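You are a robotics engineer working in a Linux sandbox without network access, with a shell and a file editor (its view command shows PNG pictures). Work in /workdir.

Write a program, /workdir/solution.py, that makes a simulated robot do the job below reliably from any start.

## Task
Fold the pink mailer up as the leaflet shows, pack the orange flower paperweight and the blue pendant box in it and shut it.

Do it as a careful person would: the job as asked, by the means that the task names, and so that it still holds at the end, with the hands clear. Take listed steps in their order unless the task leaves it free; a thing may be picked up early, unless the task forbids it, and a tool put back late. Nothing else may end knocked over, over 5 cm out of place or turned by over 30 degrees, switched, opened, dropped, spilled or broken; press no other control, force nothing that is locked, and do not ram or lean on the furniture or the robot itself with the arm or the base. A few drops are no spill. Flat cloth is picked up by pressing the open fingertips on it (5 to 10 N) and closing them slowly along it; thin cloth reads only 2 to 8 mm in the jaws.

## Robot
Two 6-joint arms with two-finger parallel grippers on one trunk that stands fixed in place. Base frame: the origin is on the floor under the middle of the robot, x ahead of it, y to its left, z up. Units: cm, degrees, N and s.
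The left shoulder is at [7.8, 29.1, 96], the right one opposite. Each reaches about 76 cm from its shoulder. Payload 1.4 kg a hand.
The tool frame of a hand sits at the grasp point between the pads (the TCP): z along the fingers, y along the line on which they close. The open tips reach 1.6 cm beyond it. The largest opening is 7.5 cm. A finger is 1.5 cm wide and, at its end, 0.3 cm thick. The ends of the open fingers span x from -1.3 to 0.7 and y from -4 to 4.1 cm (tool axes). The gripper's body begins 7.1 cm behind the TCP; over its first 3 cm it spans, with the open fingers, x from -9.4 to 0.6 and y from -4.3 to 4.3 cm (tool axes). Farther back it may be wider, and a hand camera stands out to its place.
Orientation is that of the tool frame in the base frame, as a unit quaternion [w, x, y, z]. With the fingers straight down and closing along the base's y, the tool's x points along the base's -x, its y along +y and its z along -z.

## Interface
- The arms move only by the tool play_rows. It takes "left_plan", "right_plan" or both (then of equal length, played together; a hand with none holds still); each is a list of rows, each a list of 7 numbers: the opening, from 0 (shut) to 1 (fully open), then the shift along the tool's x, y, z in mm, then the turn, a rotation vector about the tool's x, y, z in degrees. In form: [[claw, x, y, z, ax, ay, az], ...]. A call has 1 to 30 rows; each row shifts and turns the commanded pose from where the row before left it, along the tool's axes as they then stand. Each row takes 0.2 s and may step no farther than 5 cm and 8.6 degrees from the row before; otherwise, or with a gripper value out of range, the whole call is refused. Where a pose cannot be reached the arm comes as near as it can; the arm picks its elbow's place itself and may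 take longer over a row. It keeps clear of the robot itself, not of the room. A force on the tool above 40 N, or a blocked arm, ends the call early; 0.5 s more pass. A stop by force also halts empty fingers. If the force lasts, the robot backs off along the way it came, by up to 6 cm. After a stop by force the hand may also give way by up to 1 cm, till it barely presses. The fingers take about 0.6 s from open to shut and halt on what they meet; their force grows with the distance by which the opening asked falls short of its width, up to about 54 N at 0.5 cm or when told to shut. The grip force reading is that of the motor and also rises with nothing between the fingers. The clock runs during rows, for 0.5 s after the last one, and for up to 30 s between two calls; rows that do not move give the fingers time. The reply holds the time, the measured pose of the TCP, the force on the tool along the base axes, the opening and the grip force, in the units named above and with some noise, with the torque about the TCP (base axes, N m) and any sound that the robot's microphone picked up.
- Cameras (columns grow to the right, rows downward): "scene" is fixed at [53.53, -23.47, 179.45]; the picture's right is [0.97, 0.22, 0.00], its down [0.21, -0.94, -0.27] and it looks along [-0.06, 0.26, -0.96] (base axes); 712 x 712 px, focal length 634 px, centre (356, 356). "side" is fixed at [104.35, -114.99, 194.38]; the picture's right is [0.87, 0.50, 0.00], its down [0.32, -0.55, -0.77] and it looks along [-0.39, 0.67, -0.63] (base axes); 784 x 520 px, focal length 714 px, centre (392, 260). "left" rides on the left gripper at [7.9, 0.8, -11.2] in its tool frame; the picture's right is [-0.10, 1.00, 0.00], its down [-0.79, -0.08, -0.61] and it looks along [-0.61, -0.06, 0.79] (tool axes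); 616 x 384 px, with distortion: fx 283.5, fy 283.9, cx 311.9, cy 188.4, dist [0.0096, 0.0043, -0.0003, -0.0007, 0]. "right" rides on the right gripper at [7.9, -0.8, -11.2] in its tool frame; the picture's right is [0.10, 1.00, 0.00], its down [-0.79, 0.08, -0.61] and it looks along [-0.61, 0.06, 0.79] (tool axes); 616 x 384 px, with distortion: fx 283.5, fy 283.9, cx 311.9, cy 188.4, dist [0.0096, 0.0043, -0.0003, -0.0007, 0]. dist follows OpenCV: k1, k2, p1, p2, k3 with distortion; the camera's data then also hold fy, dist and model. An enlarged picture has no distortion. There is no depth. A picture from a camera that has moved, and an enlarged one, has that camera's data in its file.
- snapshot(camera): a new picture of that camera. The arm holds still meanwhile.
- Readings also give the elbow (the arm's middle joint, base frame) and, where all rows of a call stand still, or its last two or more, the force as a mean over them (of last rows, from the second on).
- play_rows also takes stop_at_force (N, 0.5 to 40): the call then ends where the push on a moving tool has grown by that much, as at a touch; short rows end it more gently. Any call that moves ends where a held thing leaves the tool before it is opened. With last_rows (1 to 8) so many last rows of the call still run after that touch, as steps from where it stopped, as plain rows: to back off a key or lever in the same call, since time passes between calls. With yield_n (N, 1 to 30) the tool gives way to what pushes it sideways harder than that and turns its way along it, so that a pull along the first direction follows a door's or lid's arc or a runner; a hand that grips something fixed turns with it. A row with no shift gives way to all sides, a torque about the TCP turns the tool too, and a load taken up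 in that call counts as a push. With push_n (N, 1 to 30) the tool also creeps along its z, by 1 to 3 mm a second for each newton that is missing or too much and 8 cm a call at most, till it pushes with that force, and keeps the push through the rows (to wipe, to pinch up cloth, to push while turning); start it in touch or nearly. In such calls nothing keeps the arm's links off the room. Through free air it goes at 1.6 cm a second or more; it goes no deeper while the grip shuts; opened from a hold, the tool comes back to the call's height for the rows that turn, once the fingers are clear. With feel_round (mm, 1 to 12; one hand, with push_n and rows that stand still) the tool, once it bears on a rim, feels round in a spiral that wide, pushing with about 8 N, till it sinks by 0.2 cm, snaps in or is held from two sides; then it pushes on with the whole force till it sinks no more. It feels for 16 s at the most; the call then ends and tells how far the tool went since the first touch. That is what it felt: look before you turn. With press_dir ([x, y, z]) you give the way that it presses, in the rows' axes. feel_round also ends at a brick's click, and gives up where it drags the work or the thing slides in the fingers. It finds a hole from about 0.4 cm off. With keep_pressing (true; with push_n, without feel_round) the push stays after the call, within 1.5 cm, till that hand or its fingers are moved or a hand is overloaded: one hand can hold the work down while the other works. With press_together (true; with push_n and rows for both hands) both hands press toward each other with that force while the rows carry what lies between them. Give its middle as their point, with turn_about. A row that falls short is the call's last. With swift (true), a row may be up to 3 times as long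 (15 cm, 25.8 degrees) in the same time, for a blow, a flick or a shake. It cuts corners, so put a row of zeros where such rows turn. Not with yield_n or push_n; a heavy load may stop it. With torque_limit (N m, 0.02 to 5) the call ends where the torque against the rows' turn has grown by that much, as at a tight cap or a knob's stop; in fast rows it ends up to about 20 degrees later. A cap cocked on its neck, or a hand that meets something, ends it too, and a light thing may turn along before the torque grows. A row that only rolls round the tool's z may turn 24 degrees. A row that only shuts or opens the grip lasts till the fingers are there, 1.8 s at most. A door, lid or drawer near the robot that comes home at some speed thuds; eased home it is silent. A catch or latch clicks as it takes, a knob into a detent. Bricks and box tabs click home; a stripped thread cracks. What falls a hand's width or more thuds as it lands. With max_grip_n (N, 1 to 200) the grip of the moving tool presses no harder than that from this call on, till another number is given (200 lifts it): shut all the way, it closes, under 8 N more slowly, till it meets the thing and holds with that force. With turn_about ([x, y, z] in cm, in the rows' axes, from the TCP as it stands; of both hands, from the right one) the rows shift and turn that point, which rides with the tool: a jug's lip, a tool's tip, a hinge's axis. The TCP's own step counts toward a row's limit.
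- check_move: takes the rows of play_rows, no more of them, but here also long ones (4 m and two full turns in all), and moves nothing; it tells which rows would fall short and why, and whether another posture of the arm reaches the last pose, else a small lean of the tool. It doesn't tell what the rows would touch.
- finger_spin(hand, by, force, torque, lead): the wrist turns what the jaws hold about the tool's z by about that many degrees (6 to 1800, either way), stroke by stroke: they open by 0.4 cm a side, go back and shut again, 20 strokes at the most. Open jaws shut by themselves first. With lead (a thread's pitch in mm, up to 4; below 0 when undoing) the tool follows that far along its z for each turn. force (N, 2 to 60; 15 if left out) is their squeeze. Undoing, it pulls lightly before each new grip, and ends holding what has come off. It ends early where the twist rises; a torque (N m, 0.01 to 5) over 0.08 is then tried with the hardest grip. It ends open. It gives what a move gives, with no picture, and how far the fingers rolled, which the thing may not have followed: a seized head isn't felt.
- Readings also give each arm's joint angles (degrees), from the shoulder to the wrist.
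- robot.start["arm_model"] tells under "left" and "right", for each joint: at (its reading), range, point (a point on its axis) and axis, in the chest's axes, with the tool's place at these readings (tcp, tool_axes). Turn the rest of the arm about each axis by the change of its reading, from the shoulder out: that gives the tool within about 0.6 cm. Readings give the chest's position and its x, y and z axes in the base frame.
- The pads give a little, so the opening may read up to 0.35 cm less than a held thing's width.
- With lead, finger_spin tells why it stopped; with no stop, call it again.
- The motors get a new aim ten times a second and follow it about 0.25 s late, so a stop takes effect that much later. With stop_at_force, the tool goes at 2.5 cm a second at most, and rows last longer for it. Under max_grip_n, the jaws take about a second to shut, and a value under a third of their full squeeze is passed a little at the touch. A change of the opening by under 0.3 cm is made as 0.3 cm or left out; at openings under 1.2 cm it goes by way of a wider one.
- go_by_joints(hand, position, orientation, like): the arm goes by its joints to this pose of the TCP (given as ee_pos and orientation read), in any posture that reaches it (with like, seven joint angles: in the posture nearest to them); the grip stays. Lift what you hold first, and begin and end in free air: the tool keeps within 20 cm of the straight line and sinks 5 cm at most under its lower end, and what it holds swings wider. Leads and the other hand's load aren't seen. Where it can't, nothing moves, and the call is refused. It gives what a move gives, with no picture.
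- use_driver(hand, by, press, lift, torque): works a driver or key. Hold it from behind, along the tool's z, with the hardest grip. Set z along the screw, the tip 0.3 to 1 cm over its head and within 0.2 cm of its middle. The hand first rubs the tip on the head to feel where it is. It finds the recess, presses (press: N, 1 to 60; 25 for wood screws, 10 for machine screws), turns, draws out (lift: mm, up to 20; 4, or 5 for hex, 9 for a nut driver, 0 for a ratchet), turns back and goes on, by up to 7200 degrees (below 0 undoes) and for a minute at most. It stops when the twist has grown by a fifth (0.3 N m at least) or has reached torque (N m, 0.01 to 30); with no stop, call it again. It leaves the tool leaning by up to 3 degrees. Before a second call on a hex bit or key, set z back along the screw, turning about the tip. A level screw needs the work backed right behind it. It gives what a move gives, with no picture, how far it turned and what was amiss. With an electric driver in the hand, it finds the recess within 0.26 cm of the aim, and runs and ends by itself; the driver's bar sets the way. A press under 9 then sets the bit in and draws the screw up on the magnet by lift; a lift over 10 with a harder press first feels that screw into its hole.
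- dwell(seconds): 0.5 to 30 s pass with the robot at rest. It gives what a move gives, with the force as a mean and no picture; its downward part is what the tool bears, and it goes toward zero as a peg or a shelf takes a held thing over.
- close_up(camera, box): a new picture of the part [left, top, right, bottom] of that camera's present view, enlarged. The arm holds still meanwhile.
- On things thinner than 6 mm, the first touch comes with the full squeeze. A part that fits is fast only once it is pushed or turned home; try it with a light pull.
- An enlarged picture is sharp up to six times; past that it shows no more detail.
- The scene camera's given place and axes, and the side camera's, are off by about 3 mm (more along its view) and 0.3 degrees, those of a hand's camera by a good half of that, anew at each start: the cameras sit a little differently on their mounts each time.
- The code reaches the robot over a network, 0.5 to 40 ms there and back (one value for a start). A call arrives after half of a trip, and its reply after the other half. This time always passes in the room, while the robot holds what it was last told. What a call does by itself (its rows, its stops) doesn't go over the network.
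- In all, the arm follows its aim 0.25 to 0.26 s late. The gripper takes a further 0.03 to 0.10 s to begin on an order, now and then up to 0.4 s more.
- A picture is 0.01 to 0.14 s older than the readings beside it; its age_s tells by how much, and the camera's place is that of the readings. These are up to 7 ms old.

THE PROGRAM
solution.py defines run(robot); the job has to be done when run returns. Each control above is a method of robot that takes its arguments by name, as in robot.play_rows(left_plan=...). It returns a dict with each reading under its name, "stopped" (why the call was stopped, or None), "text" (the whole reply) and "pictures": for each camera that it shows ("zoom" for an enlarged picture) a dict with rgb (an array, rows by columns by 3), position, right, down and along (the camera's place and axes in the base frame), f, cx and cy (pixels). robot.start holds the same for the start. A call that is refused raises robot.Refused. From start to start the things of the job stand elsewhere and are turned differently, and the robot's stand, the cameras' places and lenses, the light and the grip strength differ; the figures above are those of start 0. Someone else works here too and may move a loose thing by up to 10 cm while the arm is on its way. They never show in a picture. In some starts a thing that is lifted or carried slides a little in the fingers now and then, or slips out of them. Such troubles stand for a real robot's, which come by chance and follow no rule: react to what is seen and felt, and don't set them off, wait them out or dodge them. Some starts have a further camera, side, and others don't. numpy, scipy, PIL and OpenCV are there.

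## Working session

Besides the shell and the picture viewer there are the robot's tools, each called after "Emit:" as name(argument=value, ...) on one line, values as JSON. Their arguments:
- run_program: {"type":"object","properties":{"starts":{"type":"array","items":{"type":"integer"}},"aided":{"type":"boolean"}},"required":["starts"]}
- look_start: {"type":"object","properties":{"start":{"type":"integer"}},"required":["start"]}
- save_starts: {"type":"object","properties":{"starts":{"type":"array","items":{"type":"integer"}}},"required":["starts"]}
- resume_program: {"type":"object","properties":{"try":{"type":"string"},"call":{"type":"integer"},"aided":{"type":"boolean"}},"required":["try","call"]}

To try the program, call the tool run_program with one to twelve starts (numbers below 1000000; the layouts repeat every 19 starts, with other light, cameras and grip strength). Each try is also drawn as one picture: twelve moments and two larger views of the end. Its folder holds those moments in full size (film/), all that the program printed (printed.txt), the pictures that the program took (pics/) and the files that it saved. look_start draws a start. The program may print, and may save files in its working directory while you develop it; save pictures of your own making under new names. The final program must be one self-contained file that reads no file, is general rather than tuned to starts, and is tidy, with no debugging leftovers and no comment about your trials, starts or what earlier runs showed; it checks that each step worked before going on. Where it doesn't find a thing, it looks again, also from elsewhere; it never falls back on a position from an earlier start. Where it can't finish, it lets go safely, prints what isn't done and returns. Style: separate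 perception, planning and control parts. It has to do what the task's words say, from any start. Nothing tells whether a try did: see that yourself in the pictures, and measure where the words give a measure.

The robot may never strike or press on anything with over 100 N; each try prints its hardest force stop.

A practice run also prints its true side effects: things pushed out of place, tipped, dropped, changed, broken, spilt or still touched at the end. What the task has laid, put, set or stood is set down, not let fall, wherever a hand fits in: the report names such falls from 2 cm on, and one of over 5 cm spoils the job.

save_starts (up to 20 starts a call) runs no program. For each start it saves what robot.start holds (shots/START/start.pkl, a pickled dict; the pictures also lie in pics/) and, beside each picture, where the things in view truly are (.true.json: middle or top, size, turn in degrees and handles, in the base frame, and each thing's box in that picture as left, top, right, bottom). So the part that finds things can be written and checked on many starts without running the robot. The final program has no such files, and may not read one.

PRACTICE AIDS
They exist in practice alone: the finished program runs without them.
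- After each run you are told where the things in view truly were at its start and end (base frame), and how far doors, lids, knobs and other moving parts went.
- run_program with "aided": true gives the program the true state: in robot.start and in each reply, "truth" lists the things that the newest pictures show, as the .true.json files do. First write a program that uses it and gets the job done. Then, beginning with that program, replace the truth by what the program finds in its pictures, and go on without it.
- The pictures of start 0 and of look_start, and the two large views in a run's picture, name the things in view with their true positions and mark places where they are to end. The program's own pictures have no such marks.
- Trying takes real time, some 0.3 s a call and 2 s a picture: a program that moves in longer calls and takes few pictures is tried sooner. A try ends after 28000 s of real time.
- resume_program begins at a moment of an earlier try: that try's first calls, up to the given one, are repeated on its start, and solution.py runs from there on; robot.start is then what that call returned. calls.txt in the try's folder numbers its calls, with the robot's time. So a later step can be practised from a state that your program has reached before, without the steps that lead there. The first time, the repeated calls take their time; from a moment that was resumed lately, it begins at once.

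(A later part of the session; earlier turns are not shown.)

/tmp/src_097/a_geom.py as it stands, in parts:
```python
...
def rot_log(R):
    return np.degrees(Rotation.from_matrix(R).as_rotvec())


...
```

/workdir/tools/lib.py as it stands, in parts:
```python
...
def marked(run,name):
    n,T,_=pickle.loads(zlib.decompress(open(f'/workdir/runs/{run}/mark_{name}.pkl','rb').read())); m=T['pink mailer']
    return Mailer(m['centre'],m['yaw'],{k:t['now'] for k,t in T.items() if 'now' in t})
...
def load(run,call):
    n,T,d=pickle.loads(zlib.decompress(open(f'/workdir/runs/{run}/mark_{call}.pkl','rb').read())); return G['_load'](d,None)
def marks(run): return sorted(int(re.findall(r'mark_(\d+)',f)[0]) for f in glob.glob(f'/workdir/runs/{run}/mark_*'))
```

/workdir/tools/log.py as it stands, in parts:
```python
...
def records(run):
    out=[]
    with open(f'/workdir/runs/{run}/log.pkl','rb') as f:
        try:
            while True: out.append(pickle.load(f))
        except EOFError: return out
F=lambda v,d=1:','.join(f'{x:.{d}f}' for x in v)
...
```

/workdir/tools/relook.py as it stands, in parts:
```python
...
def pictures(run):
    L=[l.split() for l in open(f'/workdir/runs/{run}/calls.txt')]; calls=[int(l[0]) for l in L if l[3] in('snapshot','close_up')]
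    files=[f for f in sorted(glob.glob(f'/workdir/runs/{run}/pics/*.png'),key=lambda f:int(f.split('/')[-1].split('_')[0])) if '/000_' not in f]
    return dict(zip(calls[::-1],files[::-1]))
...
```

```bash
cd /workdir && cat src/dev4.py b4.sh; sed -n '/^class Arm/,/^class Body/p' src/d_ctrl.py
```

```text
import time as _time
def mark(job,name):
    r=job.hands.robot
    open(f'mark_{r.n}.pkl','wb').write(zlib.compress(pickle.dumps((r.n,r.T,_dump(job))))); print('MARK',r.n,name,'stage',job.at,'t',r.t,'real %.0f'%(_time.time()-T0))
T0=_time.time()
class Enough(Exception): pass
class DevJob(Job):
    def look(s,doubtful=()):
        t0=_time.process_time(); s.guess=(s.mailer,list(doubtful)); Job.look(s,doubtful); m=s.mailer; T=s.hands.robot.T
        print('LOOK',m.place,short(m.folds),'cpu %.1f'%(_time.process_time()-t0))
        if 'pink mailer' in T:
            t=true_mailer(s.hands.robot); print('TRUE',t.place,short(t.folds),'| err',m.place-t.place,short({k:m.folds[k]-v for k,v in t.folds.items() if abs(m.folds[k]-v)>3}))
        mark(s,'')
        s.looks=getattr(s,'looks',0)+1
        if s.looks>=LOOKS: raise Enough
    def get_ready(s):
        Job.get_ready(s)
        if TOUCH: touch_test(s)
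    def make_room(s,planner,fav,e=False):
        p=Job.make_room(s,planner,fav,e); print('  plan',p.hand,round(p.cost)); return p
    def move_mailer(s,goal): print('  move to',goal); Job.move_mailer(s,goal)
    def attempt(s,step,e=False): print('STEP',step.name,'call',s.hands.robot.n); Job.attempt(s,step,e)
def spy(cls,name,show):
    f=getattr(cls,name) if not isinstance(cls,dict) else cls[name]
    def g(*a,**k):
        t=_time.process_time(); r=f(*a,**k); print('  ',name,show(a,r),'cpu %.1f'%(_time.process_time()-t)); return r
    cls.__setitem__(name,g) if isinstance(cls,dict) else setattr(cls,name,g)
spy(Eyes,'calibrate',lambda a,r:np.round(np.median(r),2))
spy(globals(),'plan_move',lambda a,r:(r.end,r.hand,round(r.cost,1),[(p[1].tip-a[0].mailer.origin)@a[0].mailer.axes for p in(r.poses,r.hold_poses) if p]))
#lambda a,r:(a[1][-1],round(r.cost,1),[(p[1].tip-a[0].mailer.origin)@a[0].mailer.axes for p in(r.poses,r.hold_poses) if p]))
#lambda a,r:(a[1][-1],r.hand,round(r.cost,1)))
spy(globals(),'find_place',lambda a,r:r)
def _inp(self,mailer):
    view=self.view_of(mailer); seen=fit_place(view,mailer); print('   in_place',seen.place-mailer.place,'%.2f %d'%agreement(view,seen)); self.view_of=lambda m:view
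    r=_inp0(self,mailer); del self.view_of; return r
_inp0=Eyes.in_place; Eyes.in_place=_inp
QUIET=True; TRACE=(); TOUCH=False
_note=Body.note
def _logged(s,reading):
    _note(s,reading); r=s.robot; n,kw=r.n,r.kw
    if not hasattr(r,'T'): return reading
    f=sys._getframe(1); chain=[]; m=None
    while f:
        chain.append(f.f_code.co_name)
        if isinstance(f.f_locals.get('self'),Job) and f.f_locals['self'].scene: m=f.f_locals['self'].mailer
        f=f.f_back
    chain=[c for c in chain[::-1] if hasattr(Hands,c) and c not in('play','move')]
    true=None
    if set(chain)&set(TRACE) and 'travel' not in chain:
        s.eyes.as_given(TRACE_CAM,m.at(0,4,3),20 if TRACE_CAM=='scene' else 0) if TRACE_CAM in s.eyes.lenses else r.close_up(camera='side',box=side_box(r,m))
        if 'pink mailer' in r.T: t=true_mailer(r); true=(t.place,t.folds,r.T['pink mailer'].get('tilt'))
    rec=dict(n=n,t=r.t,kw=kw,chain=chain,place=m and m.place,true=true,text=[l[:160] for l in reading['text'].split('\n') if not l.startswith(('left_','right_','chest','time_s','left joints','right joints','stops so far'))],
        arms={h:dict(tip=a.tip,R=a.pose[1],aim=a.aim.tip,aimR=a.aim.R,load=a.aim.load,agap=a.aim.gap,gap=a.gap,grip=a.grip,force=a.force,q=a.read_joints) for h,a in s.arms.items()})
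    with open('log.pkl','ab') as out: pickle.dump(rec,out)
    return reading
Body.note=_logged
TRACE_CAM='scene'
def side_box(r,m):
    p=SIDE_CAM; d=m.at(0,3,3)-p['position']; z=d@p['along']; u=np.array([p['cx']+p['f']*(d@p['right'])/z,p['cy']+p['f']*(d@p['down'])/z]); k=20*p['f']/z
    return [int(x) for x in (*(u-k),*(u+k))]
LOOKS,UNTIL,FROM=999,99,None
def prepare(job): pass
def run(robot):
    global SIDE_CAM; SIDE_CAM=robot.start.get('pictures',{}).get('side')
    global STATE
    if STATES:
        now={t['name'].replace('pink mailer ',''):t for t in robot.start.get('truth',[])}
        def far(S):
            T=pickle.loads(zlib.decompress(base64.b64decode(S)))[1]
            return sum(np.abs(np.subtract(t.get('centre',0),T[k].get('centre',0))).sum()+abs(t.get('now',0)-T[k].get('now',0)) for k,t in now.items() if k in T)
        STATE=min(STATES,key=far)
    if STATE: job=restore(robot); job.looks=0
    else: job=DevJob(Counted(robot)); job.at=0
    if FROM is not None: job.at=FROM
    if SIDE_CAM is None: SIDE_CAM=getattr(job,'side_cam',None)
    if SIDE_CAM: job.side_cam={k:v for k,v in SIDE_CAM.items() if k!='rgb'}
    try:
        prepare(job)
        for k,(name,stage) in enumerate(job.stages()):
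            if job.at<=k<=UNTIL: job.at=k; print('STAGE',name); stage()
    except Stuck as e: print('STUCK',e); job.hands.release(job.scene)
    except Enough: pass
    if not STATE and QUIET: print('\n'*40)
def touch_test(job):
    H=job.hands; m=job.mailer
    for hand in SIDE:
        for lean in (0,35):
            p=m.at(0,8,CARD); lk=lambda R:((angle_between(-R[...,2],Z)-lean)/6)**2
            plan=plan_alone(job.scene,hand,[Station(on_face(p,Z,2.5),lk,touching=tuple(PANELS)),Station(on_face(p,Z),lk,touching=tuple(PANELS),steady=50)])
            if plan.cost>FAIR: continue
            H.travel(job.scene,hand,plan.poses[0]); a=H.arms[hand]; low=plan.poses[1]; H.move(hand,[low.but(.5*Z)]*2,step=.8); H.trim(hand); z=[]
            for f in (3,6): H.move(hand,[low.but(load=-f*Z)]*3,step=.4); z.append(a.tip[2]-low.tip[2])
            print('TOUCH',hand,angle_between(-low.R[:,2],Z).round(),np.array(z),(a.tip-low.tip)[:2]); H.move(hand,[low,plan.poses[0]])
        H.rest(job.scene)
#!/bin/bash
# b4.sh 'python lines' [run call]...   dev build of the whole job
cd /workdir
lines="$1"; shift
( cat src/{a_geom,b_model,b_sight,b_things,b_eyes,c_plan,e_steps,e_move,e_order,d_ctrl,f_skills,g_job}.py
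if [ "$lines" != final ]; then cat src/dev2.py src/dev4.py; echo "$lines"; echo "STATE=None; STATES=[]"
while [ -n "$1" ]; do echo "STATES.append('$(base64 -w0 runs/$1/mark_$2.pkl)')"; grep "MARK $2 " runs/$1/printed.txt >&2; shift; shift; done; fi ) > solution.py
python3 -c "import ast;ast.parse(open('solution.py').read())"; python3 -m pyflakes solution.py 2>/dev/null | head
class Arm:
    """Turns aims into rows, making up for the joints' offsets, friction and give."""

    def __init__(self, hand, reading):
        self.hand, self.misreading = hand, Misreading(hand)
        self.rub = np.zeros(6)  # where each joint is in its dead band, from -1 to 1
        self.adrift = True  # whether its command is known only roughly
        self.read(reading)
        self.restart(self.gap)

    def read(self, reading):
        R = Rotation.from_quat(np.roll(reading[self.hand + "_orientation"], -1)).as_matrix()
        self.read_pose = reading[self.hand + "_ee_pos"] + R @ TIP, R
        self.read_joints = inverse(self.hand, *self.read_pose)[0]
        self.gap = reading[self.hand + "_finger_gap"]
        self.grip = reading[self.hand + "_gripper_force"]
        self.force = np.array(reading[self.hand + "_ft_force"])

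    def restart(self, gap):
        """The command has become the measured pose."""
        self.command, self.aim = self.read_pose, Pose(*self.pose, gap)

    def learn(self, misreading):
        aim = self.misreading.reading(self.aim.tip, self.aim.R)
        self.misreading, self.aim = misreading, Pose(*misreading.true_pose(aim), self.aim.gap)

    @property
    def joints(self):
        return self.read_joints - JOINT_PLAY * self.rub

    @property
    def pose(self):
        return self.misreading.true_pose(self.joints)

    @property
    def tip(self):
        return self.pose[0]

    @property
    def aim_joints(self):
        return inverse(self.hand, self.aim.tip, self.aim.R)[0]

    @property
    def at_rest(self):
        return np.abs(self.aim_joints - REST).max() < 1

    def balls(self):
        return arm_balls(self.hand, self.aim_joints, self.aim.gap)

    def rows_to_joints(self, q, gap):
        tip, R = forward(self.hand, q)
        rows = []
        while True:
            now, axes = self.command
            shift = axes.T @ ((tip - R @ TIP) - (now - axes @ TIP))
            twist = rot_log(axes.T @ R)
            share = 1 / max(np.linalg.norm(shift) / 4.95, np.linalg.norm(twist) / 8.5, 1)
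            turned = axes @ rot_exp(twist * share)
            self.command = now - axes @ TIP + axes @ shift * share + turned @ TIP, turned
            rows.append([float(x) for x in (np.clip(gap / FULL_GAP, 0, 1), *shift * share * 10, *twist * share)])
            if share == 1:
                return rows

    def take_back(self, rows):
        """Rows that were made ready haven't been played."""
        tip, R = self.command
        centre = tip - R @ TIP
        for row in rows[::-1]:
            R = R @ rot_exp(row[4:]).T
            centre = centre - R @ row[1:4] / 10
        self.command, self.aim = (centre + R @ TIP, R), Pose(*self.pose, self.aim.gap)

    def deflection(self, pose):
        """The joints' readings at a pose, and by how much its load bends the joints."""
        q = self.misreading.reading(pose.tip, pose.R)
        return q, give(self.hand, q, pose.load)

    def compliance(self):
        """The fingertips' give, in cm for a newton."""
        J = np.degrees(jacobian(self.hand, self.aim_joints)[:3])
        return J @ (J / JOINT_STIFFNESS).T / 100

    def rows_to(self, pose):
        (q, bend), (q_before, bend_before) = self.deflection(pose), self.deflection(self.aim)
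        self.rub = np.clip(self.rub + (q - q_before + 0.3 * (bend - bend_before)) / 0.12, -1, 1)
        self.aim = pose
        return self.rows_to_joints(q + (JOINT_FRICTION + JOINT_PLAY) * self.rub + bend, pose.gap)

    def rows_along(self, poses, step=3.0, swing=6.0):
        rows = []
        for pose in poses:
            a = self.aim
            twist = rot_log(a.R.T @ pose.R)
            count = max(np.linalg.norm(pose.tip - a.tip) / step, np.linalg.norm(twist) / swing, np.linalg.norm((pose.load - a.load)[:3]) / 4, 1)
            for t in np.linspace(0, 1, int(np.ceil(count - 1e-6)) + 1)[1:]:
                rows += self.rows_to(a.toward(pose, t))
        return rows

    def rows_through(self, postures, gap):
        rows = []
        for q in postures:
            start = self.aim_joints
            tips, R = forward(self.hand, np.linspace(start, q, 9))
            travel = np.linalg.norm(np.diff(tips, axis=0), axis=1).max() / 4.2
            swing = np.linalg.norm(rot_log(transpose(R[:-1]) @ R[1:]), axis=1).max() / 7.6
            for between in np.linspace(start, q, int(8 * max(travel, swing)) + 2)[1:]:
                rows += self.rows_to(Pose(*forward(self.hand, between), gap))
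        return rows

    def rows_to_trim(self):
        """A nudge that takes each joint the last bit through its friction."""
        error = self.misreading.reading(self.aim.tip, self.aim.R) - self.joints
        command, way = inverse(self.hand, *self.command)[0], np.sign(error)
        held = np.maximum((command - self.read_joints) * way, 0.7 * JOINT_FRICTION)
        off = np.abs(error) > [0.08, 0.1, 0.1, 0.2, 0.2, 0.5]
        self.rub = np.where(off, way, self.rub)
        return self.rows_to_joints(np.where(off, self.read_joints + error + way * held, command), self.aim.gap)


class Body:
```

```bash
cd /workdir && ./py 300 <<'EOF'
from log import *
from lib import marked,marks,glob,rot_log,load
S=lambda k:''.join(w[0].upper() for w in k.split())
for run in sorted(glob.glob('/workdir/runs/094*')+glob.glob('/workdir/runs/097*')):
    run=run.split('/')[-1]; R=records(run)
    i=next((i for i,r in enumerate(R) if 'crease_top' in r['chain']),None)
    if i is None: continue
    r=R[i]; n=max(m for m in marks(run) if m<r['n']); m=marked(run,n); f={S(a):b for a,b in m.folds.items()}; seen=load(run,n).mailer
    j=next(k for k in range(i,len(R)) if 'roll_in' in R[k]['chain'])
    A=lambda k:R[k]['arms']['left']
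    rot=lambda a,b:rot_log(b@a.T)@m.axes
    print(run[:3],run[9:],'BW %.0f seen %.0f'%(f['BW'],seen.folds['back wall']),'plan',F(rot(A(i-2)['aimR'],A(i-1)['aimR'])[:1],0),'hand',F(rot(A(i-2)['R'],A(i-1)['R']),0),'later',F(rot(A(i-2)['R'],A(j)['R']),0),'lag',F((A(i-1)['aim']-A(i-1)['tip'])@m.axes),'lag0',F((A(i-2)['aim']-A(i-2)['tip'])@m.axes),'err',F((seen.origin-m.origin)@m.axes),'z',F(A(i-1)['R'][:,2]@m.axes))
EOF
```

```text
094 47 BW 38 seen 39 plan 46 hand 45,-0,-0 later 45,0,-0 lag 0.2,0.7,0.4 lag0 0.1,0.1,-0.2 err -0.0,-0.2,0.0 z -0.0,0.7,-0.8
094 49 BW 35 seen 36 plan 49 hand 48,0,-0 later 49,1,-0 lag 0.3,0.6,0.5 lag0 0.2,0.2,0.0 err -0.2,0.2,0.0 z -0.0,0.7,-0.7
094 51 BW 35 seen 36 plan 49 hand 48,0,-0 later 48,0,-0 lag 0.1,0.9,0.8 lag0 0.0,0.2,0.2 err -0.1,-0.5,0.0 z -0.0,0.8,-0.6
094 52 BW 34 seen 34 plan 51 hand 48,-1,0 later 48,-1,0 lag -0.3,1.0,0.9 lag0 -0.0,0.1,0.2 err 0.3,-0.5,0.0 z 0.0,0.7,-0.7
094 53 BW 41 seen 40 plan 49 hand 48,-0,-0 later 48,-0,-1 lag 0.3,0.5,0.5 lag0 0.1,0.1,0.1 err -0.2,-0.3,0.0 z 0.0,0.7,-0.7
094 54 BW 42 seen 41 plan 44 hand 42,1,-0 later 42,1,-0 lag 0.4,0.9,0.8 lag0 0.0,0.0,0.3 err -0.3,-0.9,0.0 z -0.0,0.7,-0.7
094 56 BW 43 seen 43 plan 46 hand 44,-0,-1 later 45,0,-0 lag 0.2,0.4,0.7 lag0 0.1,-0.0,0.2 err -0.1,0.6,0.0 z 0.0,0.7,-0.7
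094 62 BW 37 seen 38 plan 47 hand 46,-1,-0 later 46,-0,-0 lag 0.0,0.5,0.1 lag0 -0.1,-0.0,0.0 err -0.0,0.3,0.0 z 0.0,0.7,-0.7
094 64 BW 42 seen 42 plan 43 hand 41,-0,0 later 41,-0,0 lag 0.1,0.7,0.6 lag0 0.0,0.1,0.0 err -0.2,-0.2,0.0 z 0.0,0.7,-0.7
097 57 BW 34 seen 35 plan 50 hand 48,0,0 later 48,1,-1 lag 0.3,0.8,0.6 lag0 0.1,0.2,0.2 err -0.1,0.2,0.0 z -0.0,0.6,-0.8
097 58 BW 36 seen 36 plan 57 hand 54,-1,-1 later 55,-1,-1 lag 0.1,1.5,1.1 lag0 -0.2,0.2,0.2 err -0.3,-0.6,0.0 z 0.0,0.7,-0.7
097 59 BW 37 seen 37 plan 48 hand 47,0,0 later 47,0,0 lag 0.2,0.5,0.5 lag0 0.1,0.0,0.2 err -0.1,-0.0,0.0 z -0.0,0.7,-0.7
097 61 BW 38 seen 38 plan 47 hand 47,0,-0 later 48,1,-0 lag 0.1,0.3,0.1 lag0 0.1,-0.2,-0.0 err 0.1,0.6,0.0 z -0.0,0.7,-0.7
097 63 BW 40 seen 40 plan 45 hand 43,-0,0 later 44,-0,0 lag 0.1,0.8,0.4 lag0 0.0,0.2,0.0 err 0.0,0.9,0.0 z -0.0,0.7,-0.7
097 65 BW 34 seen 35 plan 50 hand 47,0,-1 later 48,1,-0 lag 0.3,1.4,1.2 lag0 0.0,0.6,0.7 err -0.2,0.5,0.0 z -0.0,0.7,-0.7
097 67 BW 38 seen 37 plan 56 hand 52,0,-0 later 53,0,0 lag 0.3,2.0,1.3 lag0 0.1,0.6,0.3 err -0.1,-1.0,0.0 z -0.0,0.7,-0.7
097 69 BW 34 seen 34 plan 55 hand 53,1,0 later 53,1,0 lag 0.1,0.5,0.5 lag0 -0.1,-0.1,0.0 err -0.2,-0.4,0.0 z -0.0,0.8,-0.7
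097 72 BW 38 seen 39 plan 46 hand 45,0,-0 later 45,0,-0 lag 0.1,0.7,0.3 lag0 0.1,-0.0,-0.2 err -0.0,-0.2,0.0 z -0.0,0.8,-0.7
097 74 BW 36 seen 36 plan 49 hand 46,1,-1 later 47,1,-1 lag 0.3,1.2,1.1 lag0 0.1,0.4,0.3 err -0.1,-0.0,0.0 z -0.0,0.8,-0.6
097 75 BW 36 seen 37 plan 48 hand 47,-1,-1 later 48,-0,-0 lag 0.3,0.6,0.5 lag0 0.2,0.2,-0.0 err -0.1,0.5,0.0 z 0.0,0.7,-0.7
```

```bash
cd /workdir && ./b4.sh 'UNTIL=0' && python3 tools/off2.py 9 | tail -3; ./b4.sh "LOOKS=1;TRACE=('take_hold','crease_top','roll_in')" 097_start65 509 097_start74 392 097_start61 368
```

```text
cpu 15.9
MARK 509  stage 5 t 0 real 1646
MARK 392  stage 5 t 0 real 1193
MARK 368  stage 4 t 0 real 1242
```

Emit:
resume_program(try="097_start65", call=509, aided=true)

```text
start 65: the program ran to its end; ended at 1195 s after 148 calls; force stops 0; side effects: none; picture: runs/100_start65/film.png
truly, at the start (base frame, cm): pink mailer middle [32.8, 13.3, 74.1], turned -72.0 degrees; orange flower paperweight middle [60.9, -16.5, 76.2], turned 2.0 degrees; pink mailer inside top [33.2, 13.5, 74.3], turned -72.0 degrees; blue pendant box middle [60.5, -6.0, 76.1], turned 7.0 degrees; pink mailer left back ear middle [36.9, 25.9, 74.1], turned to 0.0 degrees (shut 90.0, open 0.0); pink mailer left lid wing middle [44.7, 27.2, 74.1], turned to 0.0 degrees (shut 90.0, open 0.0); pink mailer left outer wall middle [29.4, 24.3, 74.1], turned to -0.0 degrees (shut 90.0, open 0.0); pink mailer back wall middle [40.3, 15.7, 74.1], turned to -0.0 degrees (shut 90.0, open 0.0); pink mailer left wall top middle [28.5, 27.1, 74.1], turned to -0.0 degrees (shut 90.0, open 0.0); pink mailer lid middle [47.6, 18.0, 74.1], turned to -0.0 degrees (shut 90.0, open 0.0); pink mailer left inner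 wall middle [27.6, 29.9, 74.1], turned to -0.0 degrees (shut 90.0, open 0.0); pink mailer left front ear middle [22.3, 21.3, 74.1], turned to -0.0 degrees (shut 90.0, open 0.0); pink mailer tuck flap middle [54.5, 20.2, 74.1], turned to -0.0 degrees (shut 90.0, open 0.0); pink mailer front wall middle [25.4, 11.0, 74.1], turned to 0.0 degrees (shut 90.0, open 0.0); pink mailer right back ear middle [43.4, 5.4, 74.1], turned to 0.0 degrees (shut 90.0, open 0.0); pink mailer right lid wing middle [50.5, 8.8, 74.1], turned to 0.0 degrees (shut 90.0, open 0.0)
truly, at the end (base frame, cm): pink mailer middle [41.5, 12.3, 74.1], turned -79.0 degrees; orange flower paperweight middle [60.9, -16.5, 76.2], turned 2.0 degrees; pink mailer inside top [41.9, 12.4, 74.3], turned -79.0 degrees; blue pendant box middle [60.5, -6.0, 76.1], turned 7.0 degrees; pink mailer left inner wall middle [38.4, 29.2, 75.2], turned to 22.4 degrees (shut 90.0, open 0.0); pink mailer left front ear middle [36.9, 20.0, 76.8], turned to 91.3 degrees (shut 90.0, open 0.0); pink mailer left wall top middle [38.9, 26.5, 74.2], turned to 0.5 degrees (shut 90.0, open 0.0); pink mailer left lid wing middle [51.7, 24.0, 81.8], turned to 0.0 degrees (shut 90.0, open 0.0); pink mailer left back ear middle [45.1, 21.6, 77.5], turned to 89.7 degrees (shut 90.0, open 0.0); pink mailer left outer wall middle [39.4, 23.6, 74.2], turned to 0.3 degrees (shut 90.0, open 0.0); pink mailer front wall middle [36.3, 11.3, 76.8], turned to 86.3 degrees (shut 90.0, open 0.0); pink mailer lid middle [53.4, 14.5, 81.8], turned to 0.0 degrees (shut 90.0, open 0.0); pink mailer tuck flap middle [58.2, 15.4, 87.2], turned to -0.0 degrees (shut 90.0, open 0.0); pink mailer back wall middle [48.3, 13.6, 76.1], turned to 47.8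 degrees (shut 90.0, open 0.0); pink mailer right front ear middle [40.1, 3.2, 76.8], turned to 83.9 degrees (shut 90.0, open 0.0); pink mailer right inner wall middle [44.0, -0.8, 81.1], turned to 22.3 degrees (shut 90.0, open 0.0)
truly, parts that move: pink mailer left back ear turns from 90 (shut) to 0 (open) degrees: 0 at the start, 0 to 150.7 on the way, 89.7 at the end; pink mailer left lid wing turns from 90 (shut) to 0 (open) degrees: 0 at the start, 0 to 0 on the way, 0 at the end; pink mailer left outer wall turns from 90 (shut) to 0 (open) degrees: -0 at the start, -0.1 to 1.2 on the way, 0.3 at the end; pink mailer back wall turns from 90 (shut) to 0 (open) degrees: -0 at the start, -0.5 to 92.7 on the way, 47.8 at the end; pink mailer left wall top turns from 90 (shut) to 0 (open) degrees: -0 at the start, -0 to 1.4 on the way, 0.5 at the end; pink mailer lid turns from 90 (shut) to 0 (open) degrees: -0 at the start, -0.3 to 0.4 on the way, 0 at the end; pink mailer left inner wall turns from 90 (shut) to 0 (open) degrees: -0 at the start, -0.1 to 47.4 on the way, 22.4 at the end; pink mailer left front ear turns from 90 (shut) to 0 (open) degrees: -0 at the start, -68.9 to 155.2 on the way, 91.3 at the end
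STAGE roll in the sides
STEP roll in the right side call 509
  plan right 21
   in_place [-0.02  0.01  0.01] 0.92 350
TEXT 578 ['stopped in row 3 (right hand): the held thing left the tool; the commanded pose is now the measured one']
LOOK [ 41.95  12.65 -78.97] FW=87 BW=49 L=-2 TF=3 RFE=86 RBE=92 ROW=48 RWT=3 RIW=28 RLW=1 LFE=92 LBE=90 LWT=1 LIW=19 cpu 6.7
TRUE [ 41.5  12.3 -79. ] FW=86 BW=48 RFE=84 RBE=91 ROW=47 RWT=10 RIW=22 RLW=-1 LFE=91 LBE=90 LIW=22 | err [0.45 0.35 0.03] RWT=-7 RIW=6 LIW=-4
MARK 657  stage 5 t 0 real 1644
```

Emit:
resume_program(try="097_start74", call=392, aided=true)

```text
start 74: the program ran to its end; ended at 873 s after 118 calls; force stops 0; side effects: none; picture: runs/101_start74/film.png
truly, at the start (base frame, cm): pink mailer middle [38.3, 10.7, 74.1], turned -7.0 degrees; orange flower paperweight middle [60.4, -5.4, 76.2], turned 138.0 degrees; pink mailer inside top [38.4, 11.1, 74.3], turned -7.0 degrees; blue pendant box middle [53.4, -13.3, 76.1], turned 143.0 degrees; pink mailer left back ear middle [28.6, 19.6, 74.1], turned to 0.0 degrees (shut 90.0, open 0.0); pink mailer left outer wall middle [26.9, 12.1, 74.1], turned to -0.0 degrees (shut 90.0, open 0.0); pink mailer left wall top middle [24.0, 12.5, 74.1], turned to -0.0 degrees (shut 90.0, open 0.0); pink mailer left inner wall middle [21.1, 12.8, 74.1], turned to -0.0 degrees (shut 90.0, open 0.0); pink mailer back wall middle [39.3, 18.5, 74.1], turned to -0.0 degrees (shut 90.0, open 0.0); pink mailer left lid wing middle [30.6, 27.3, 74.1], turned to 0.0 degrees (shut 90.0, open 0.0); pink mailer left front ear middle [26.8, 4.4, 74.1], turned to -0.0 degrees (shut 90.0, open 0.0); pink mailer lid middle [40.2, 26.1, 74.1], turned to -0.0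 degrees (shut 90.0, open 0.0); pink mailer front wall middle [37.4, 3.0, 74.1], turned to 0.0 degrees (shut 90.0, open 0.0); pink mailer right back ear middle [49.9, 17.1, 74.1], turned to 0.0 degrees (shut 90.0, open 0.0); pink mailer right outer wall middle [49.8, 9.4, 74.1], turned to -0.0 degrees (shut 90.0, open 0.0); pink mailer tuck flap middle [41.0, 33.3, 74.1], turned to -0.0 degrees (shut 90.0, open 0.0)
truly, at the end (base frame, cm): pink mailer middle [39.8, 13.5, 74.1], turned -83.0 degrees; orange flower paperweight middle [60.4, -5.4, 76.2], turned 138.0 degrees; pink mailer inside top [40.2, 13.5, 74.3], turned -83.0 degrees; blue pendant box middle [53.4, -13.3, 76.1], turned 143.0 degrees; pink mailer left lid wing middle [44.4, 23.7, 84.5], turned to 0.0 degrees (shut 90.0, open 0.0); pink mailer tuck flap middle [46.0, 14.2, 91.7], turned to -0.0 degrees (shut 90.0, open 0.0); pink mailer left inner wall middle [37.8, 30.6, 75.2], turned to 20.9 degrees (shut 90.0, open 0.0); pink mailer left front ear middle [35.9, 21.2, 76.7], turned to 98.5 degrees (shut 90.0, open 0.0); pink mailer lid middle [45.6, 14.2, 84.4], turned to -0.3 degrees (shut 90.0, open 0.0); pink mailer left wall top middle [38.1, 27.9, 74.2], turned to -0.1 degrees (shut 90.0, open 0.0); pink mailer left back ear middle [41.9, 22.3, 76.8], turned to 88.7 degrees (shut 90.0, open 0.0); pink mailer left outer wall middle [38.5, 24.9, 74.2], turned to 0.8 degrees (shut 90.0, open 0.0); pink mailer front wall middle [34.6, 12.9, 76.8], turned to 88.1 degrees (shut 90.0, open 0.0); mailer leaflet middle [57.9, 38.9, 87.3], turned -49.0 degrees; pink mailer back wall middle [45.1, 14.1, 76.8], turned to 86.6 degrees (shut 90.0, open 0.0); pink mailer right lid wing middle [46.7,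 4.6, 84.5], turned to 0.1 degrees (shut 90.0, open 0.0)
truly, parts that move: pink mailer left back ear turns from 90 (shut) to 0 (open) degrees: 0 at the start, -0.5 to 149.1 on the way, 88.7 at the end; pink mailer left outer wall turns from 90 (shut) to 0 (open) degrees: -0 at the start, -0.1 to 2.8 on the way, 0.8 at the end; pink mailer left wall top turns from 90 (shut) to 0 (open) degrees: -0 at the start, -0.1 to 0.6 on the way, -0.1 at the end; pink mailer left inner wall turns from 90 (shut) to 0 (open) degrees: -0 at the start, -0 to 44.6 on the way, 20.9 at the end; pink mailer back wall turns from 90 (shut) to 0 (open) degrees: -0 at the start, -0.2 to 86.6 on the way, 86.6 at the end; pink mailer left lid wing turns from 90 (shut) to 0 (open) degrees: 0 at the start, 0 to 0 on the way, 0 at the end; pink mailer left front ear turns from 90 (shut) to 0 (open) degrees: -0 at the start, -31.7 to 165.1 on the way, 98.5 at the end; pink mailer lid turns from 90 (shut) to 0 (open) degrees: -0 at the start, -0.3 to 0.5 on the way, -0.3 at the end
STAGE roll in the sides
STEP roll in the right side call 392
  plan right 24
   in_place [-0.    0.01 -0.  ] 0.86 334
TEXT 495 ['heard: click']
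LOOK [ 39.76  13.57 -83.17] FW=89 BW=87 RFE=96 RBE=92 ROW=90 RWT=90 RIW=98 LFE=100 LBE=90 LOW=1 LWT=-1 LIW=22 cpu 6.8
TRUE [ 39.8  13.5 -83. ] FW=88 BW=87 RFE=89 RBE=89 ROW=90 RWT=80 RIW=100 LFE=98 LBE=89 LIW=21 | err [-0.04  0.07 -0.17] RFE=6 RWT=11
MARK 510  stage 5 t 0 real 1267
```

```bash
cd /workdir; ls runs | tail -4; python3 tools/log.py 100_start65 512 575 | sed 's/ f [-0-9,]* g/ g/g; s/|L.*|R/|R/' | cut -c1-190
```

```text
097_start74
097_start75
100_start65
101_start74
512 take_hold>enter |L -8.5,5.2,3.7 lag 0.0,0.4,-0.0 ld 0,0,0 g 3.01/0 || 0.2,-0.5,-0 t0 FW=86 BW=34 RFE=84 RBE=90 RIW=11 LFE=93 LBE=90 LIW=22
514 enter>trim |L -8.6,5.0,3.2 lag 0.1,0.7,0.5 ld 0,0,0 g 3.01/0 || 0.2,-0.5,-0 t0 
516 pinch>set_jaws |L -8.6,5.1,3.2 lag 0.1,0.6,0.5 ld 0,0,0 g 0.23/31 || 0.3,-0.4,-0 t0 
518 fold_side>take_hold |L -8.7,1.5,1.7 lag 0.3,1.2,1.1 ld 0,0,-13 g 0.23/31 || 0.1,-1.3,1 t0 BW=83
520 crease_top>travel
521 crease_top>trim |R 21.0,-0.9,2.9 lag 0.3,-0.1,-0.2 ld 0,0,0 g 0.00/43 || 0.1,-1.3,1 t0 
523 fold_side>crease_top |R 20.1,-0.9,0.5 lag -1.5,-0.1,0.2 ld 0,0,0 g 0.00/43 || 0.1,-1.3,1 t0 RWT=-2 RIW=7
525 steer>work |R 18.9,-1.1,2.0 lag -2.3,0.1,1.5 ld 0,0,0 g 0.00/43 || -0.6,-1.4,-0 t0 RWT=4 RIW=20 LFE=94 LBE=91
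527 steer>work |R 16.1,-1.4,3.4 lag 0.5,0.4,0.1 ld -3,0,1 g 0.00/44 || -0.6,-1.4,-0 t0 ROW=10 RWT=11 RIW=29
529 steer>work |R 14.4,-1.4,5.5 lag 0.4,0.4,0.4 ld -2,1,1 g 0.00/43 || -0.6,-1.5,-0 t0 ROW=31 RWT=8 RIW=23 LFE=93
531 steer>work |R 14.4,-1.2,5.9 lag 0.4,0.2,0.0 ld -2,1,2 g 0.00/43 || -0.6,-1.5,-0 t0 ROW=34
533 steer>work |R 12.3,-0.6,8.0 lag -0.3,-0.4,-0.3 ld -1,1,2 g 0.00/43 || -0.6,-1.5,-0 t0 ROW=52
535 steer>work |R 12.0,-0.6,8.3 lag 0.1,-0.4,-0.6 ld -1,1,2 g 0.00/43 || -0.6,-1.5,-0 t0 ROW=54
537 steer>work |R 9.0,-1.0,8.7 lag -0.0,-0.0,-0.3 ld -1,0,1 g 0.00/43 || -0.6,-1.5,-0 t0 RFE=87 ROW=76 RWT=6 RIW=20
539 steer>work |R 7.0,-1.1,8.4 lag -0.0,0.1,-0.6 ld -1,0,1 g 0.00/44 || -0.6,-1.5,-0 t0 RFE=90 ROW=90
541 steer>work |R 6.9,-1.1,8.3 lag 0.0,0.1,-0.6 ld -2,0,-0 g 0.00/44 || -0.6,-1.5,-0 t0 
543 steer>work |R 6.5,-1.0,7.9 lag 0.2,-0.0,-0.7 ld -2,1,-1 g 0.00/43 || -0.6,-1.5,-0 t0 RWT=12 RIW=27
545 steer>work |R 6.5,-1.0,7.9 lag 0.2,0.0,-0.7 ld -2,1,-2 g 0.00/43 || -0.6,-1.5,-0 t0 
547 steer>work |R 6.7,-0.9,7.6 lag 0.4,-0.1,-1.0 ld -1,1,-2 g 0.00/44 || -0.6,-1.5,-0 t0 RWT=14 RIW=30
549 steer>work |R 6.8,-0.8,7.4 lag 0.3,-0.2,-0.8 ld -0,1,-4 g 0.00/44 || -0.6,-1.5,-0 t0 
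551 steer>work |R 7.1,-0.8,7.2 lag 0.0,-0.2,-0.6 ld 0,1,-5 g 0.00/43 || -0.6,-1.5,-0 t0 
553 steer>work |R 7.1,-0.8,7.1 lag 0.0,-0.2,-0.5 ld 0,0,-5 g 0.00/43 || -0.6,-1.5,-0 t0 
555 crease_top>work |R 6.2,-1.1,5.3 lag 0.6,0.1,0.6 ld -3,-0,-26 g 0.00/42 || -0.6,-1.5,-0 t0 RWT=88 RIW=14
557 crease_top>wait || -0.7,-1.5,-0 t0 
559 crease_top>work |R 10.5,-1.5,9.0 lag 0.3,0.1,0.6 ld 0,0,0 g 0.00/43 || -0.7,-1.5,-0 t0 RFE=84 ROW=52 RWT=52
561 roll_in>travel
562 roll_in>trim |R 11.2,-0.7,7.1 lag 0.1,0.7,0.6 ld 0,0,0 g 7.50/0 || -0.7,-1.5,-0 t0 
564 roll_in>trim |R 11.3,-0.3,7.4 lag -0.0,0.3,0.4 ld 0,0,0 g 7.50/0 || -0.7,-1.5,-0 t0 
566 steer>work |R 9.0,-0.5,4.7 lag -0.1,0.5,0.2 ld 0,0,0 g 7.50/0 || -0.7,-1.5,-0 t0 
568 steer>work |R 8.9,-0.1,5.0 lag 0.1,0.1,-0.1 ld -0,1,-0 g 7.50/0 || -0.7,-1.5,-0 t0 
570 steer>work |R 6.6,-0.0,6.2 lag 0.7,0.0,-0.2 ld -2,1,0 g 7.50/0 || -0.7,-1.5,-0 t0 RFE=86 ROW=68
572 steer>work |R 6.6,-0.1,6.2 lag 0.7,0.1,-0.2 ld -1,0,1 g 7.50/0 || -0.7,-1.5,-0 t0 
574 steer>work |R 5.6,-0.0,6.5 lag 0.4,0.0,-0.4 ld -2,0,0 g 7.50/0 || -0.7,-1.5,-0 t0 RFE=88 ROW=83
```

```bash
cd /workdir && python3 tools/log.py 101_start74 394 500 | sed 's/ f [-0-9,]* g/ g/g; s/|L.*|R/|R/' | awk '/\|\|.*=/||/click/' | cut -c1-190
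```

```text
395 enter>trim |L -8.1,5.6,8.2 lag -0.3,-0.3,0.0 ld 0,0,0 g 3.00/0 || 0.1,0.0,-0 t0 FW=85 BW=36 RFE=94 RBE=91 RIW=16 LFE=98 LBE=89 LIW=21
401 pinch>set_jaws |L -8.6,5.2,3.4 lag 0.1,0.4,0.3 ld 0,0,0 g 0.23/31 || -0.0,0.0,-0 t0 LBE=90
403 fold_side>take_hold |L -8.8,1.6,1.8 lag 0.3,1.2,1.0 ld 0,0,-13 g 0.23/31 || 0.0,-0.4,2 t0 BW=83 LBE=89
410 steer>work |R 17.2,-0.3,3.3 lag -0.6,-0.7,0.2 ld 0,0,0 g 0.00/45 || 0.0,-0.4,2 t0 ROW=7 RWT=8 RIW=38
414 steer>work |R 15.2,-1.5,5.3 lag -0.4,0.5,0.6 ld -1,-1,0 g 0.00/45 || -0.1,-0.7,-0 t1 ROW=24 LBE=91
416 steer>work |R 14.9,-1.5,5.8 lag -0.1,0.5,0.1 ld -2,-0,1 g 0.00/44 || -0.2,-0.7,-0 t1 ROW=28 RIW=35
418 steer>work |R 11.9,-1.0,8.1 lag 0.2,-0.0,-0.4 ld -2,0,1 g 0.00/45 || -0.2,-0.7,-0 t0 ROW=54
422 steer>work |R 9.1,-1.5,7.9 lag -0.1,0.5,0.6 ld -2,0,-0 g 0.00/44 || -0.2,-0.7,-0 t0 ROW=81 RWT=5 RIW=27
426 steer>work |R 7.0,-1.0,8.0 lag -0.1,0.0,-0.3 ld -2,1,1 g 0.00/44 || -0.2,-0.7,-0 t0 ROW=91 RWT=10 RIW=34
428 steer>work |R 6.5,-0.8,8.0 lag 0.2,-0.2,-0.8 ld -2,1,0 g 0.00/45 || -0.2,-0.7,-0 t0 RWT=12 RIW=41
432 steer>work |R 6.9,-0.6,7.4 lag 0.2,-0.4,-0.8 ld -1,1,-2 g 0.00/44 || -0.2,-0.7,-0 t0 RWT=13 RIW=44
434 steer>work |R 7.1,-0.6,7.3 lag -0.0,-0.4,-0.7 ld -1,1,-3 g 0.00/44 || -0.2,-0.7,-0 t0 RIW=42
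436 steer>work |R 7.1,-0.7,7.2 lag -0.0,-0.3,-0.6 ld -1,0,-3 g 0.00/44 || -0.2,-0.7,-0 t0 RIW=44
438 steer>work |R 7.1,-0.7,7.1 lag -0.0,-0.3,-0.5 ld -1,0,-4 g 0.00/44 || -0.2,-0.7,-0 t0 RIW=46
440 crease_top>work |R 6.5,-0.8,5.3 lag 0.3,-0.2,0.6 ld -3,-0,-26 g 0.00/44 || -0.2,-0.7,-0 t0 RBE=93 RWT=85 RIW=24
442 crease_top>wait || -0.2,-0.7,-0 t0 RFE=98 RBE=96
444 crease_top>work |R 10.8,-1.5,9.0 lag -0.0,0.1,0.5 ld 0,0,0 g 0.00/44 || -0.2,-0.7,-0 t0 RFE=94 RBE=91 ROW=52 RWT=50
455 steer>work |R 6.8,-0.1,5.9 lag 0.5,0.1,0.1 ld -2,0,1 g 7.49/0 || -0.2,-0.8,-0 t0 ROW=74
459 steer>work |R 5.9,-0.1,6.4 lag 0.1,0.1,-0.2 ld -2,-0,1 g 7.49/0 || -0.2,-0.8,-0 t0 ROW=90
461 steer>work |R 6.3,-0.3,5.2 lag 0.5,0.3,-0.3 ld -2,-0,-1 g 5.30/1 || -0.6,-0.9,-2 t0 RWT=58 RIW=26 LBE=93
463 steer>work |R 6.3,-0.3,5.0 lag 0.4,0.3,-0.0 ld -1,0,-1 g 5.30/0 || -0.6,-0.9,-2 t0 RWT=61
465 steer>work |R 6.4,0.1,4.2 lag 0.5,-0.1,-0.5 ld -1,1,-1 g 4.52/0 || -0.6,-0.9,-2 t0 RWT=76 RIW=34
467 steer>work |R 6.5,0.2,4.0 lag 0.4,-0.2,-0.3 ld -1,1,-1 g 4.52/0 || -0.6,-0.9,-2 t0 RWT=78
469 steer>work |R 6.7,0.3,3.4 lag 0.5,-0.3,-0.5 ld -0,1,-1 g 3.63/2 || -0.6,-0.9,-2 t0 RWT=84 RIW=46
473 steer>work |R 7.1,0.4,3.1 lag 0.5,-0.4,-0.5 ld 0,0,-2 g 2.85/1 || -0.7,-0.9,-2 t0 RWT=87 RIW=59
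477 steer>work |R 7.5,0.3,2.2 lag 0.4,-0.3,0.0 ld 1,0,-3 g 2.15/0 || -0.7,-0.9,-2 t0 RFE=92 RIW=76
481 steer>work |R 7.7,0.2,2.2 lag 0.3,-0.2,0.1 ld 1,-1,-2 g 2.15/1 || -0.7,-0.9,-2 t0 RFE=90 RBE=89 ROW=89
485 roll_in>work |R 7.4,-0.1,2.3 lag 0.6,0.1,0.1 ld -1,-0,0 g 2.77/2 || -0.6,-0.9,-2 t0 RBE=93 ROW=90
487 roll_in>work |R 8.0,-0.0,2.5 lag -0.0,0.0,-0.1 ld -1,-0,0 g 1.48/8 || -0.6,-0.9,-2 t0 RBE=90 RWT=69 RIW=111
489 roll_in>work |R 7.9,0.0,2.6 lag 0.5,-0.0,0.2 ld -1,-0,3 g 0.90/32 || -0.6,-0.9,-2 t0 RWT=66 RIW=114
491 roll_in>work |R 7.9,0.2,2.8 lag 0.1,-0.2,-0.4 ld -1,-0,-2 g 1.21/14 || -0.6,-0.8,-1 t1 RWT=77 RIW=103
493 roll_in>work |R 7.9,0.1,2.6 lag 0.5,-0.1,0.4 ld -1,-0,3 g 0.97/13 || -0.6,-0.9,-2 t0 RWT=71 RIW=109
495 roll_in>work |R 7.9,0.0,2.8 lag 0.1,-0.0,-0.4 ld -1,-0,-2 g 1.25/16 || -0.6,-0.8,-1 t1 RWT=80 RIW=101 heard: click
```

```bash
cd /workdir && python3 tools/log.py 100_start65 574 612 | sed 's/ f [-0-9,]* g/ g/g; s/|L.*|R/|R/' | cut -c1-190;  python3 tools/log.py 100_start65 640 660 | sed 's/ f [-0-9,]* g/ g/g; s/|L.*|R/|R/' | cut -c1-150; python3 tools/brief.py 097_start74 | cut -c1-250 | tail -9; grep -n "def let_go\|def play" -A3 src/d_ctrl.py | head; ./py <<'EOF'
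from relook import *
P=pictures('100_start65'); print([(k,v.split('/')[-1]) for k,v in sorted(P.items()) if 573<k<596])
EOF
```

```text
574 steer>work |R 5.6,-0.0,6.5 lag 0.4,0.0,-0.4 ld -2,0,0 g 7.50/0 || -0.7,-1.5,-0 t0 FW=86 BW=84 RFE=88 RBE=90 ROW=83 RWT=52 RIW=14 LFE=93 LBE=92 LIW=22
576 steer>work |R 5.6,-0.0,6.5 lag 0.4,0.0,-0.4 ld -1,0,0 g 7.50/0 || -0.7,-1.5,-0 t0 
578 steer>work |R 7.4,-0.3,4.6 lag -0.6,0.3,0.4 ld -0,0,-1 g 5.19/13 || -1.7,-1.5,-2 t0 RFE=84 ROW=51 RWT=15 RIW=106 LFE=96 LBE=95 stopped in row 3 (right hand): the held thing left the tool
580 steer>work |R 7.3,-0.3,4.5 lag -0.6,0.3,0.4 ld -0,0,-1 g 5.19/13 || -1.7,-1.4,-2 t0 RBE=92 LFE=94
582 steer>work |R 7.3,-0.3,4.5 lag -0.6,0.3,0.4 ld -1,1,-2 g 5.19/12 || -1.7,-1.4,-2 t0 
584 steer>work |R 6.1,-0.2,4.7 lag 0.8,0.2,-1.0 ld -2,1,-2 g 4.85/38 || -1.7,-1.4,-2 t0 RFE=86 RBE=122 ROW=68 RWT=-10 RIW=126
586 steer>work |R 6.0,-0.2,4.7 lag 0.8,0.2,-1.0 ld -2,2,-4 g 4.85/39 || -1.7,-1.4,-2 t0 
588 steer>work |R 5.6,0.2,4.5 lag 1.6,-0.2,-1.6 ld -2,3,-5 g 4.90/59 || -1.7,-1.3,-1 t0 RBE=132 ROW=74
590 steer>work |R 5.6,0.1,4.5 lag 1.6,-0.1,-1.5 ld -1,3,-5 g 4.90/59 || -1.7,-1.3,-1 t0 RWT=-12
592 steer>work |R 5.3,0.4,4.4 lag 2.3,-0.4,-1.9 ld -0,3,-5 g 4.95/59 || -1.8,-1.2,-1 t0 RFE=88 RBE=146 ROW=79 RWT=-10 RIW=123 LBE=93
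594 steer>work |R 5.4,0.5,4.4 lag 2.1,-0.5,-1.8 ld 1,3,-5 g 4.95/59 || -1.8,-1.2,-1 t0 RBE=147
596 steer>work |R 5.4,1.0,4.4 lag 2.6,-1.0,-2.1 ld 1,3,-5 g 4.99/59 || -1.7,-1.0,1 t2 BW=93 RBE=155 ROW=81 RWT=-8 RIW=121 LFE=93 LBE=91
598 steer>work |R 5.5,1.1,4.3 lag 2.4,-1.1,-2.0 ld 2,2,-5 g 4.99/59 || -1.6,-0.9,1 t1 
600 steer>work |R 5.5,1.0,4.2 lag 2.4,-1.0,-2.0 ld 2,2,-5 g 4.99/59 || -1.5,-1.0,1 t0 
602 steer>work |R 5.5,1.0,4.2 lag 2.4,-1.0,-1.9 ld 3,1,-5 g 4.99/59 || -1.5,-1.0,1 t0 
604 roll_in>work |R 6.6,0.8,4.1 lag 1.4,-0.8,-1.7 ld -1,-0,0 g 5.58/0 || -1.5,-1.0,1 t0 RBE=125 ROW=69 RWT=8 RIW=72 LBE=93
606 roll_in>work |R 7.2,0.5,3.7 lag 0.8,-0.5,-1.3 ld -1,-0,0 g 3.10/13 || -1.0,-1.0,2 t0 RBE=91 ROW=82 RWT=3 RIW=53
608 roll_in>work |R 7.8,0.1,4.8 lag 0.6,-0.1,-0.9 ld -1,-0,3 g 1.11/3 || -0.9,-1.3,1 t0 ROW=85 RWT=-10 RIW=25
610 roll_in>work |R 7.7,0.2,4.8 lag 0.3,-0.2,-2.4 ld -1,-0,-2 g 0.44/17 || -0.9,-1.2,1 t0 ROW=89 RWT=14 RIW=3
612 roll_in>work |R 7.8,0.1,4.9 lag 0.6,-0.1,0.1 ld -1,-0,3 g 0.29/9 || -0.9,-1.3,-0 t0 RWT=-0
640 roll_in>work |R 8.1,0.3,4.8 lag 0.3,-0.3,-2.4 ld 0,0,0 g 0.29/15 || -0.6,-1.2,1 t0 FW=86 BW=92 RFE=89 RBE=91 ROW=89 RWT=-2 RIW=2 RLW=-2 LFE=92 LBE
642 roll_in>let_go |R 8.1,0.4,4.7 lag 0.3,-0.4,-2.3 ld 0,0,0 g 3.38/0 || -0.6,-1.2,1 t0 RFE=87 ROW=72 RWT=7 RIW=18
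644 roll_in>let_go |R 8.7,-2.1,5.9 lag -0.2,-0.2,0.4 ld 0,0,0 g 3.38/1 || -0.6,-1.2,1 t0 ROW=66 RWT=10 RIW=23
646 fold_side>let_go |L -8.9,2.5,2.5 lag 0.4,0.2,0.3 ld 0,0,0 g 3.42/0
647 fold_side>let_go |L -8.3,-0.7,5.6 lag -0.2,-0.0,0.1 ld 0,0,0 g 3.42/0
648 rest>travel
649 rest>send_afresh
650 rest>travel
651 rest>send_afresh
[r24] => 39.7,14.1,-83 BW=44 RFE=89 RBE=82 RIW=63 ROW=64 RWT=46 ERR [-0.02, 0.04, 0.06] RFE+18 ROW-13 RIW-8 #470
roll in the right side @470 [r28] <497 ['right short: row 5 (row 5: the arm would meet the other arm; short by 0.4 cm and 2.0 degrees)']> !!an arm fell short => 37.2,14.1,-86 ROW=85 RWT=52 ERR [-0.05, 0.06, 0.26] RFE-27 ROW-32 RWT-20 RIW-8 #507
roll in the right side @507 mv [ 43 14 -82] (shift0.1) => 42.8,13.7,-82 ROW=52 RWT=42 ERR [-0.1, 0.08, -0.32] RFE-26 RWT-10 RIW-8 #521
[r18] => 41.9,14.6,-83 BW=46 ROW=64 RWT=46 ERR [-0.13, 0.04, 0.17] ROW-12 #579
roll in the right side @579 [r19] => 40.7,15.3,-83 RBE=81 ROW=68 ERR [-0.05, 0.1, 0.16] RFE-10 ROW-17 RIW+51 #635
roll in the right side @635 mv [ 45 11 -82] (shift0.1) => 44.5,10.9,-82 FW=85 ROW=51 ERR [-0.14, 0.08, 0.37] RFE-25 #648
[r17] => 43.6,11.7,-82 RBE=87 ROW=64 RWT=47 LFE=96 ERR [-0.07, 0.07, 0.07] RFE-23 ROW-13 RIW-9 #705
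roll in the right side @705 [r17] => 42.9,12.4,-83 RBE=83 ROW=67 ERR [-0.11, 0.05, 0.33] RFE-24 ROW-15 RWT-31 RIW+26 #760
 !!STUCK failed to roll in the right side
139:    def play(self, plans, **options):
140-        """Plays rows; tells whether they ran to their end, or were stopped because something left the jaws."""
141-        count = max(map(len, plans.values()))
142-        plans = {hand: rows + [[rows[-1][0], 0, 0, 0, 0, 0, 0]] * (count - len(rows)) for hand, rows in plans.items()}
[(575, '627_zoom.png'), (577, '629_zoom.png'), (579, '631_zoom.png'), (581, '633_zoom.png'), (583, '635_zoom.png'), (585, '637_zoom.png'), (587, '639_zoom.png'), (589, '641_zoom.png'), (591, '643_zoom.png'), (593, '645_zoom.png'), (595, '647_zoom.png')]
```

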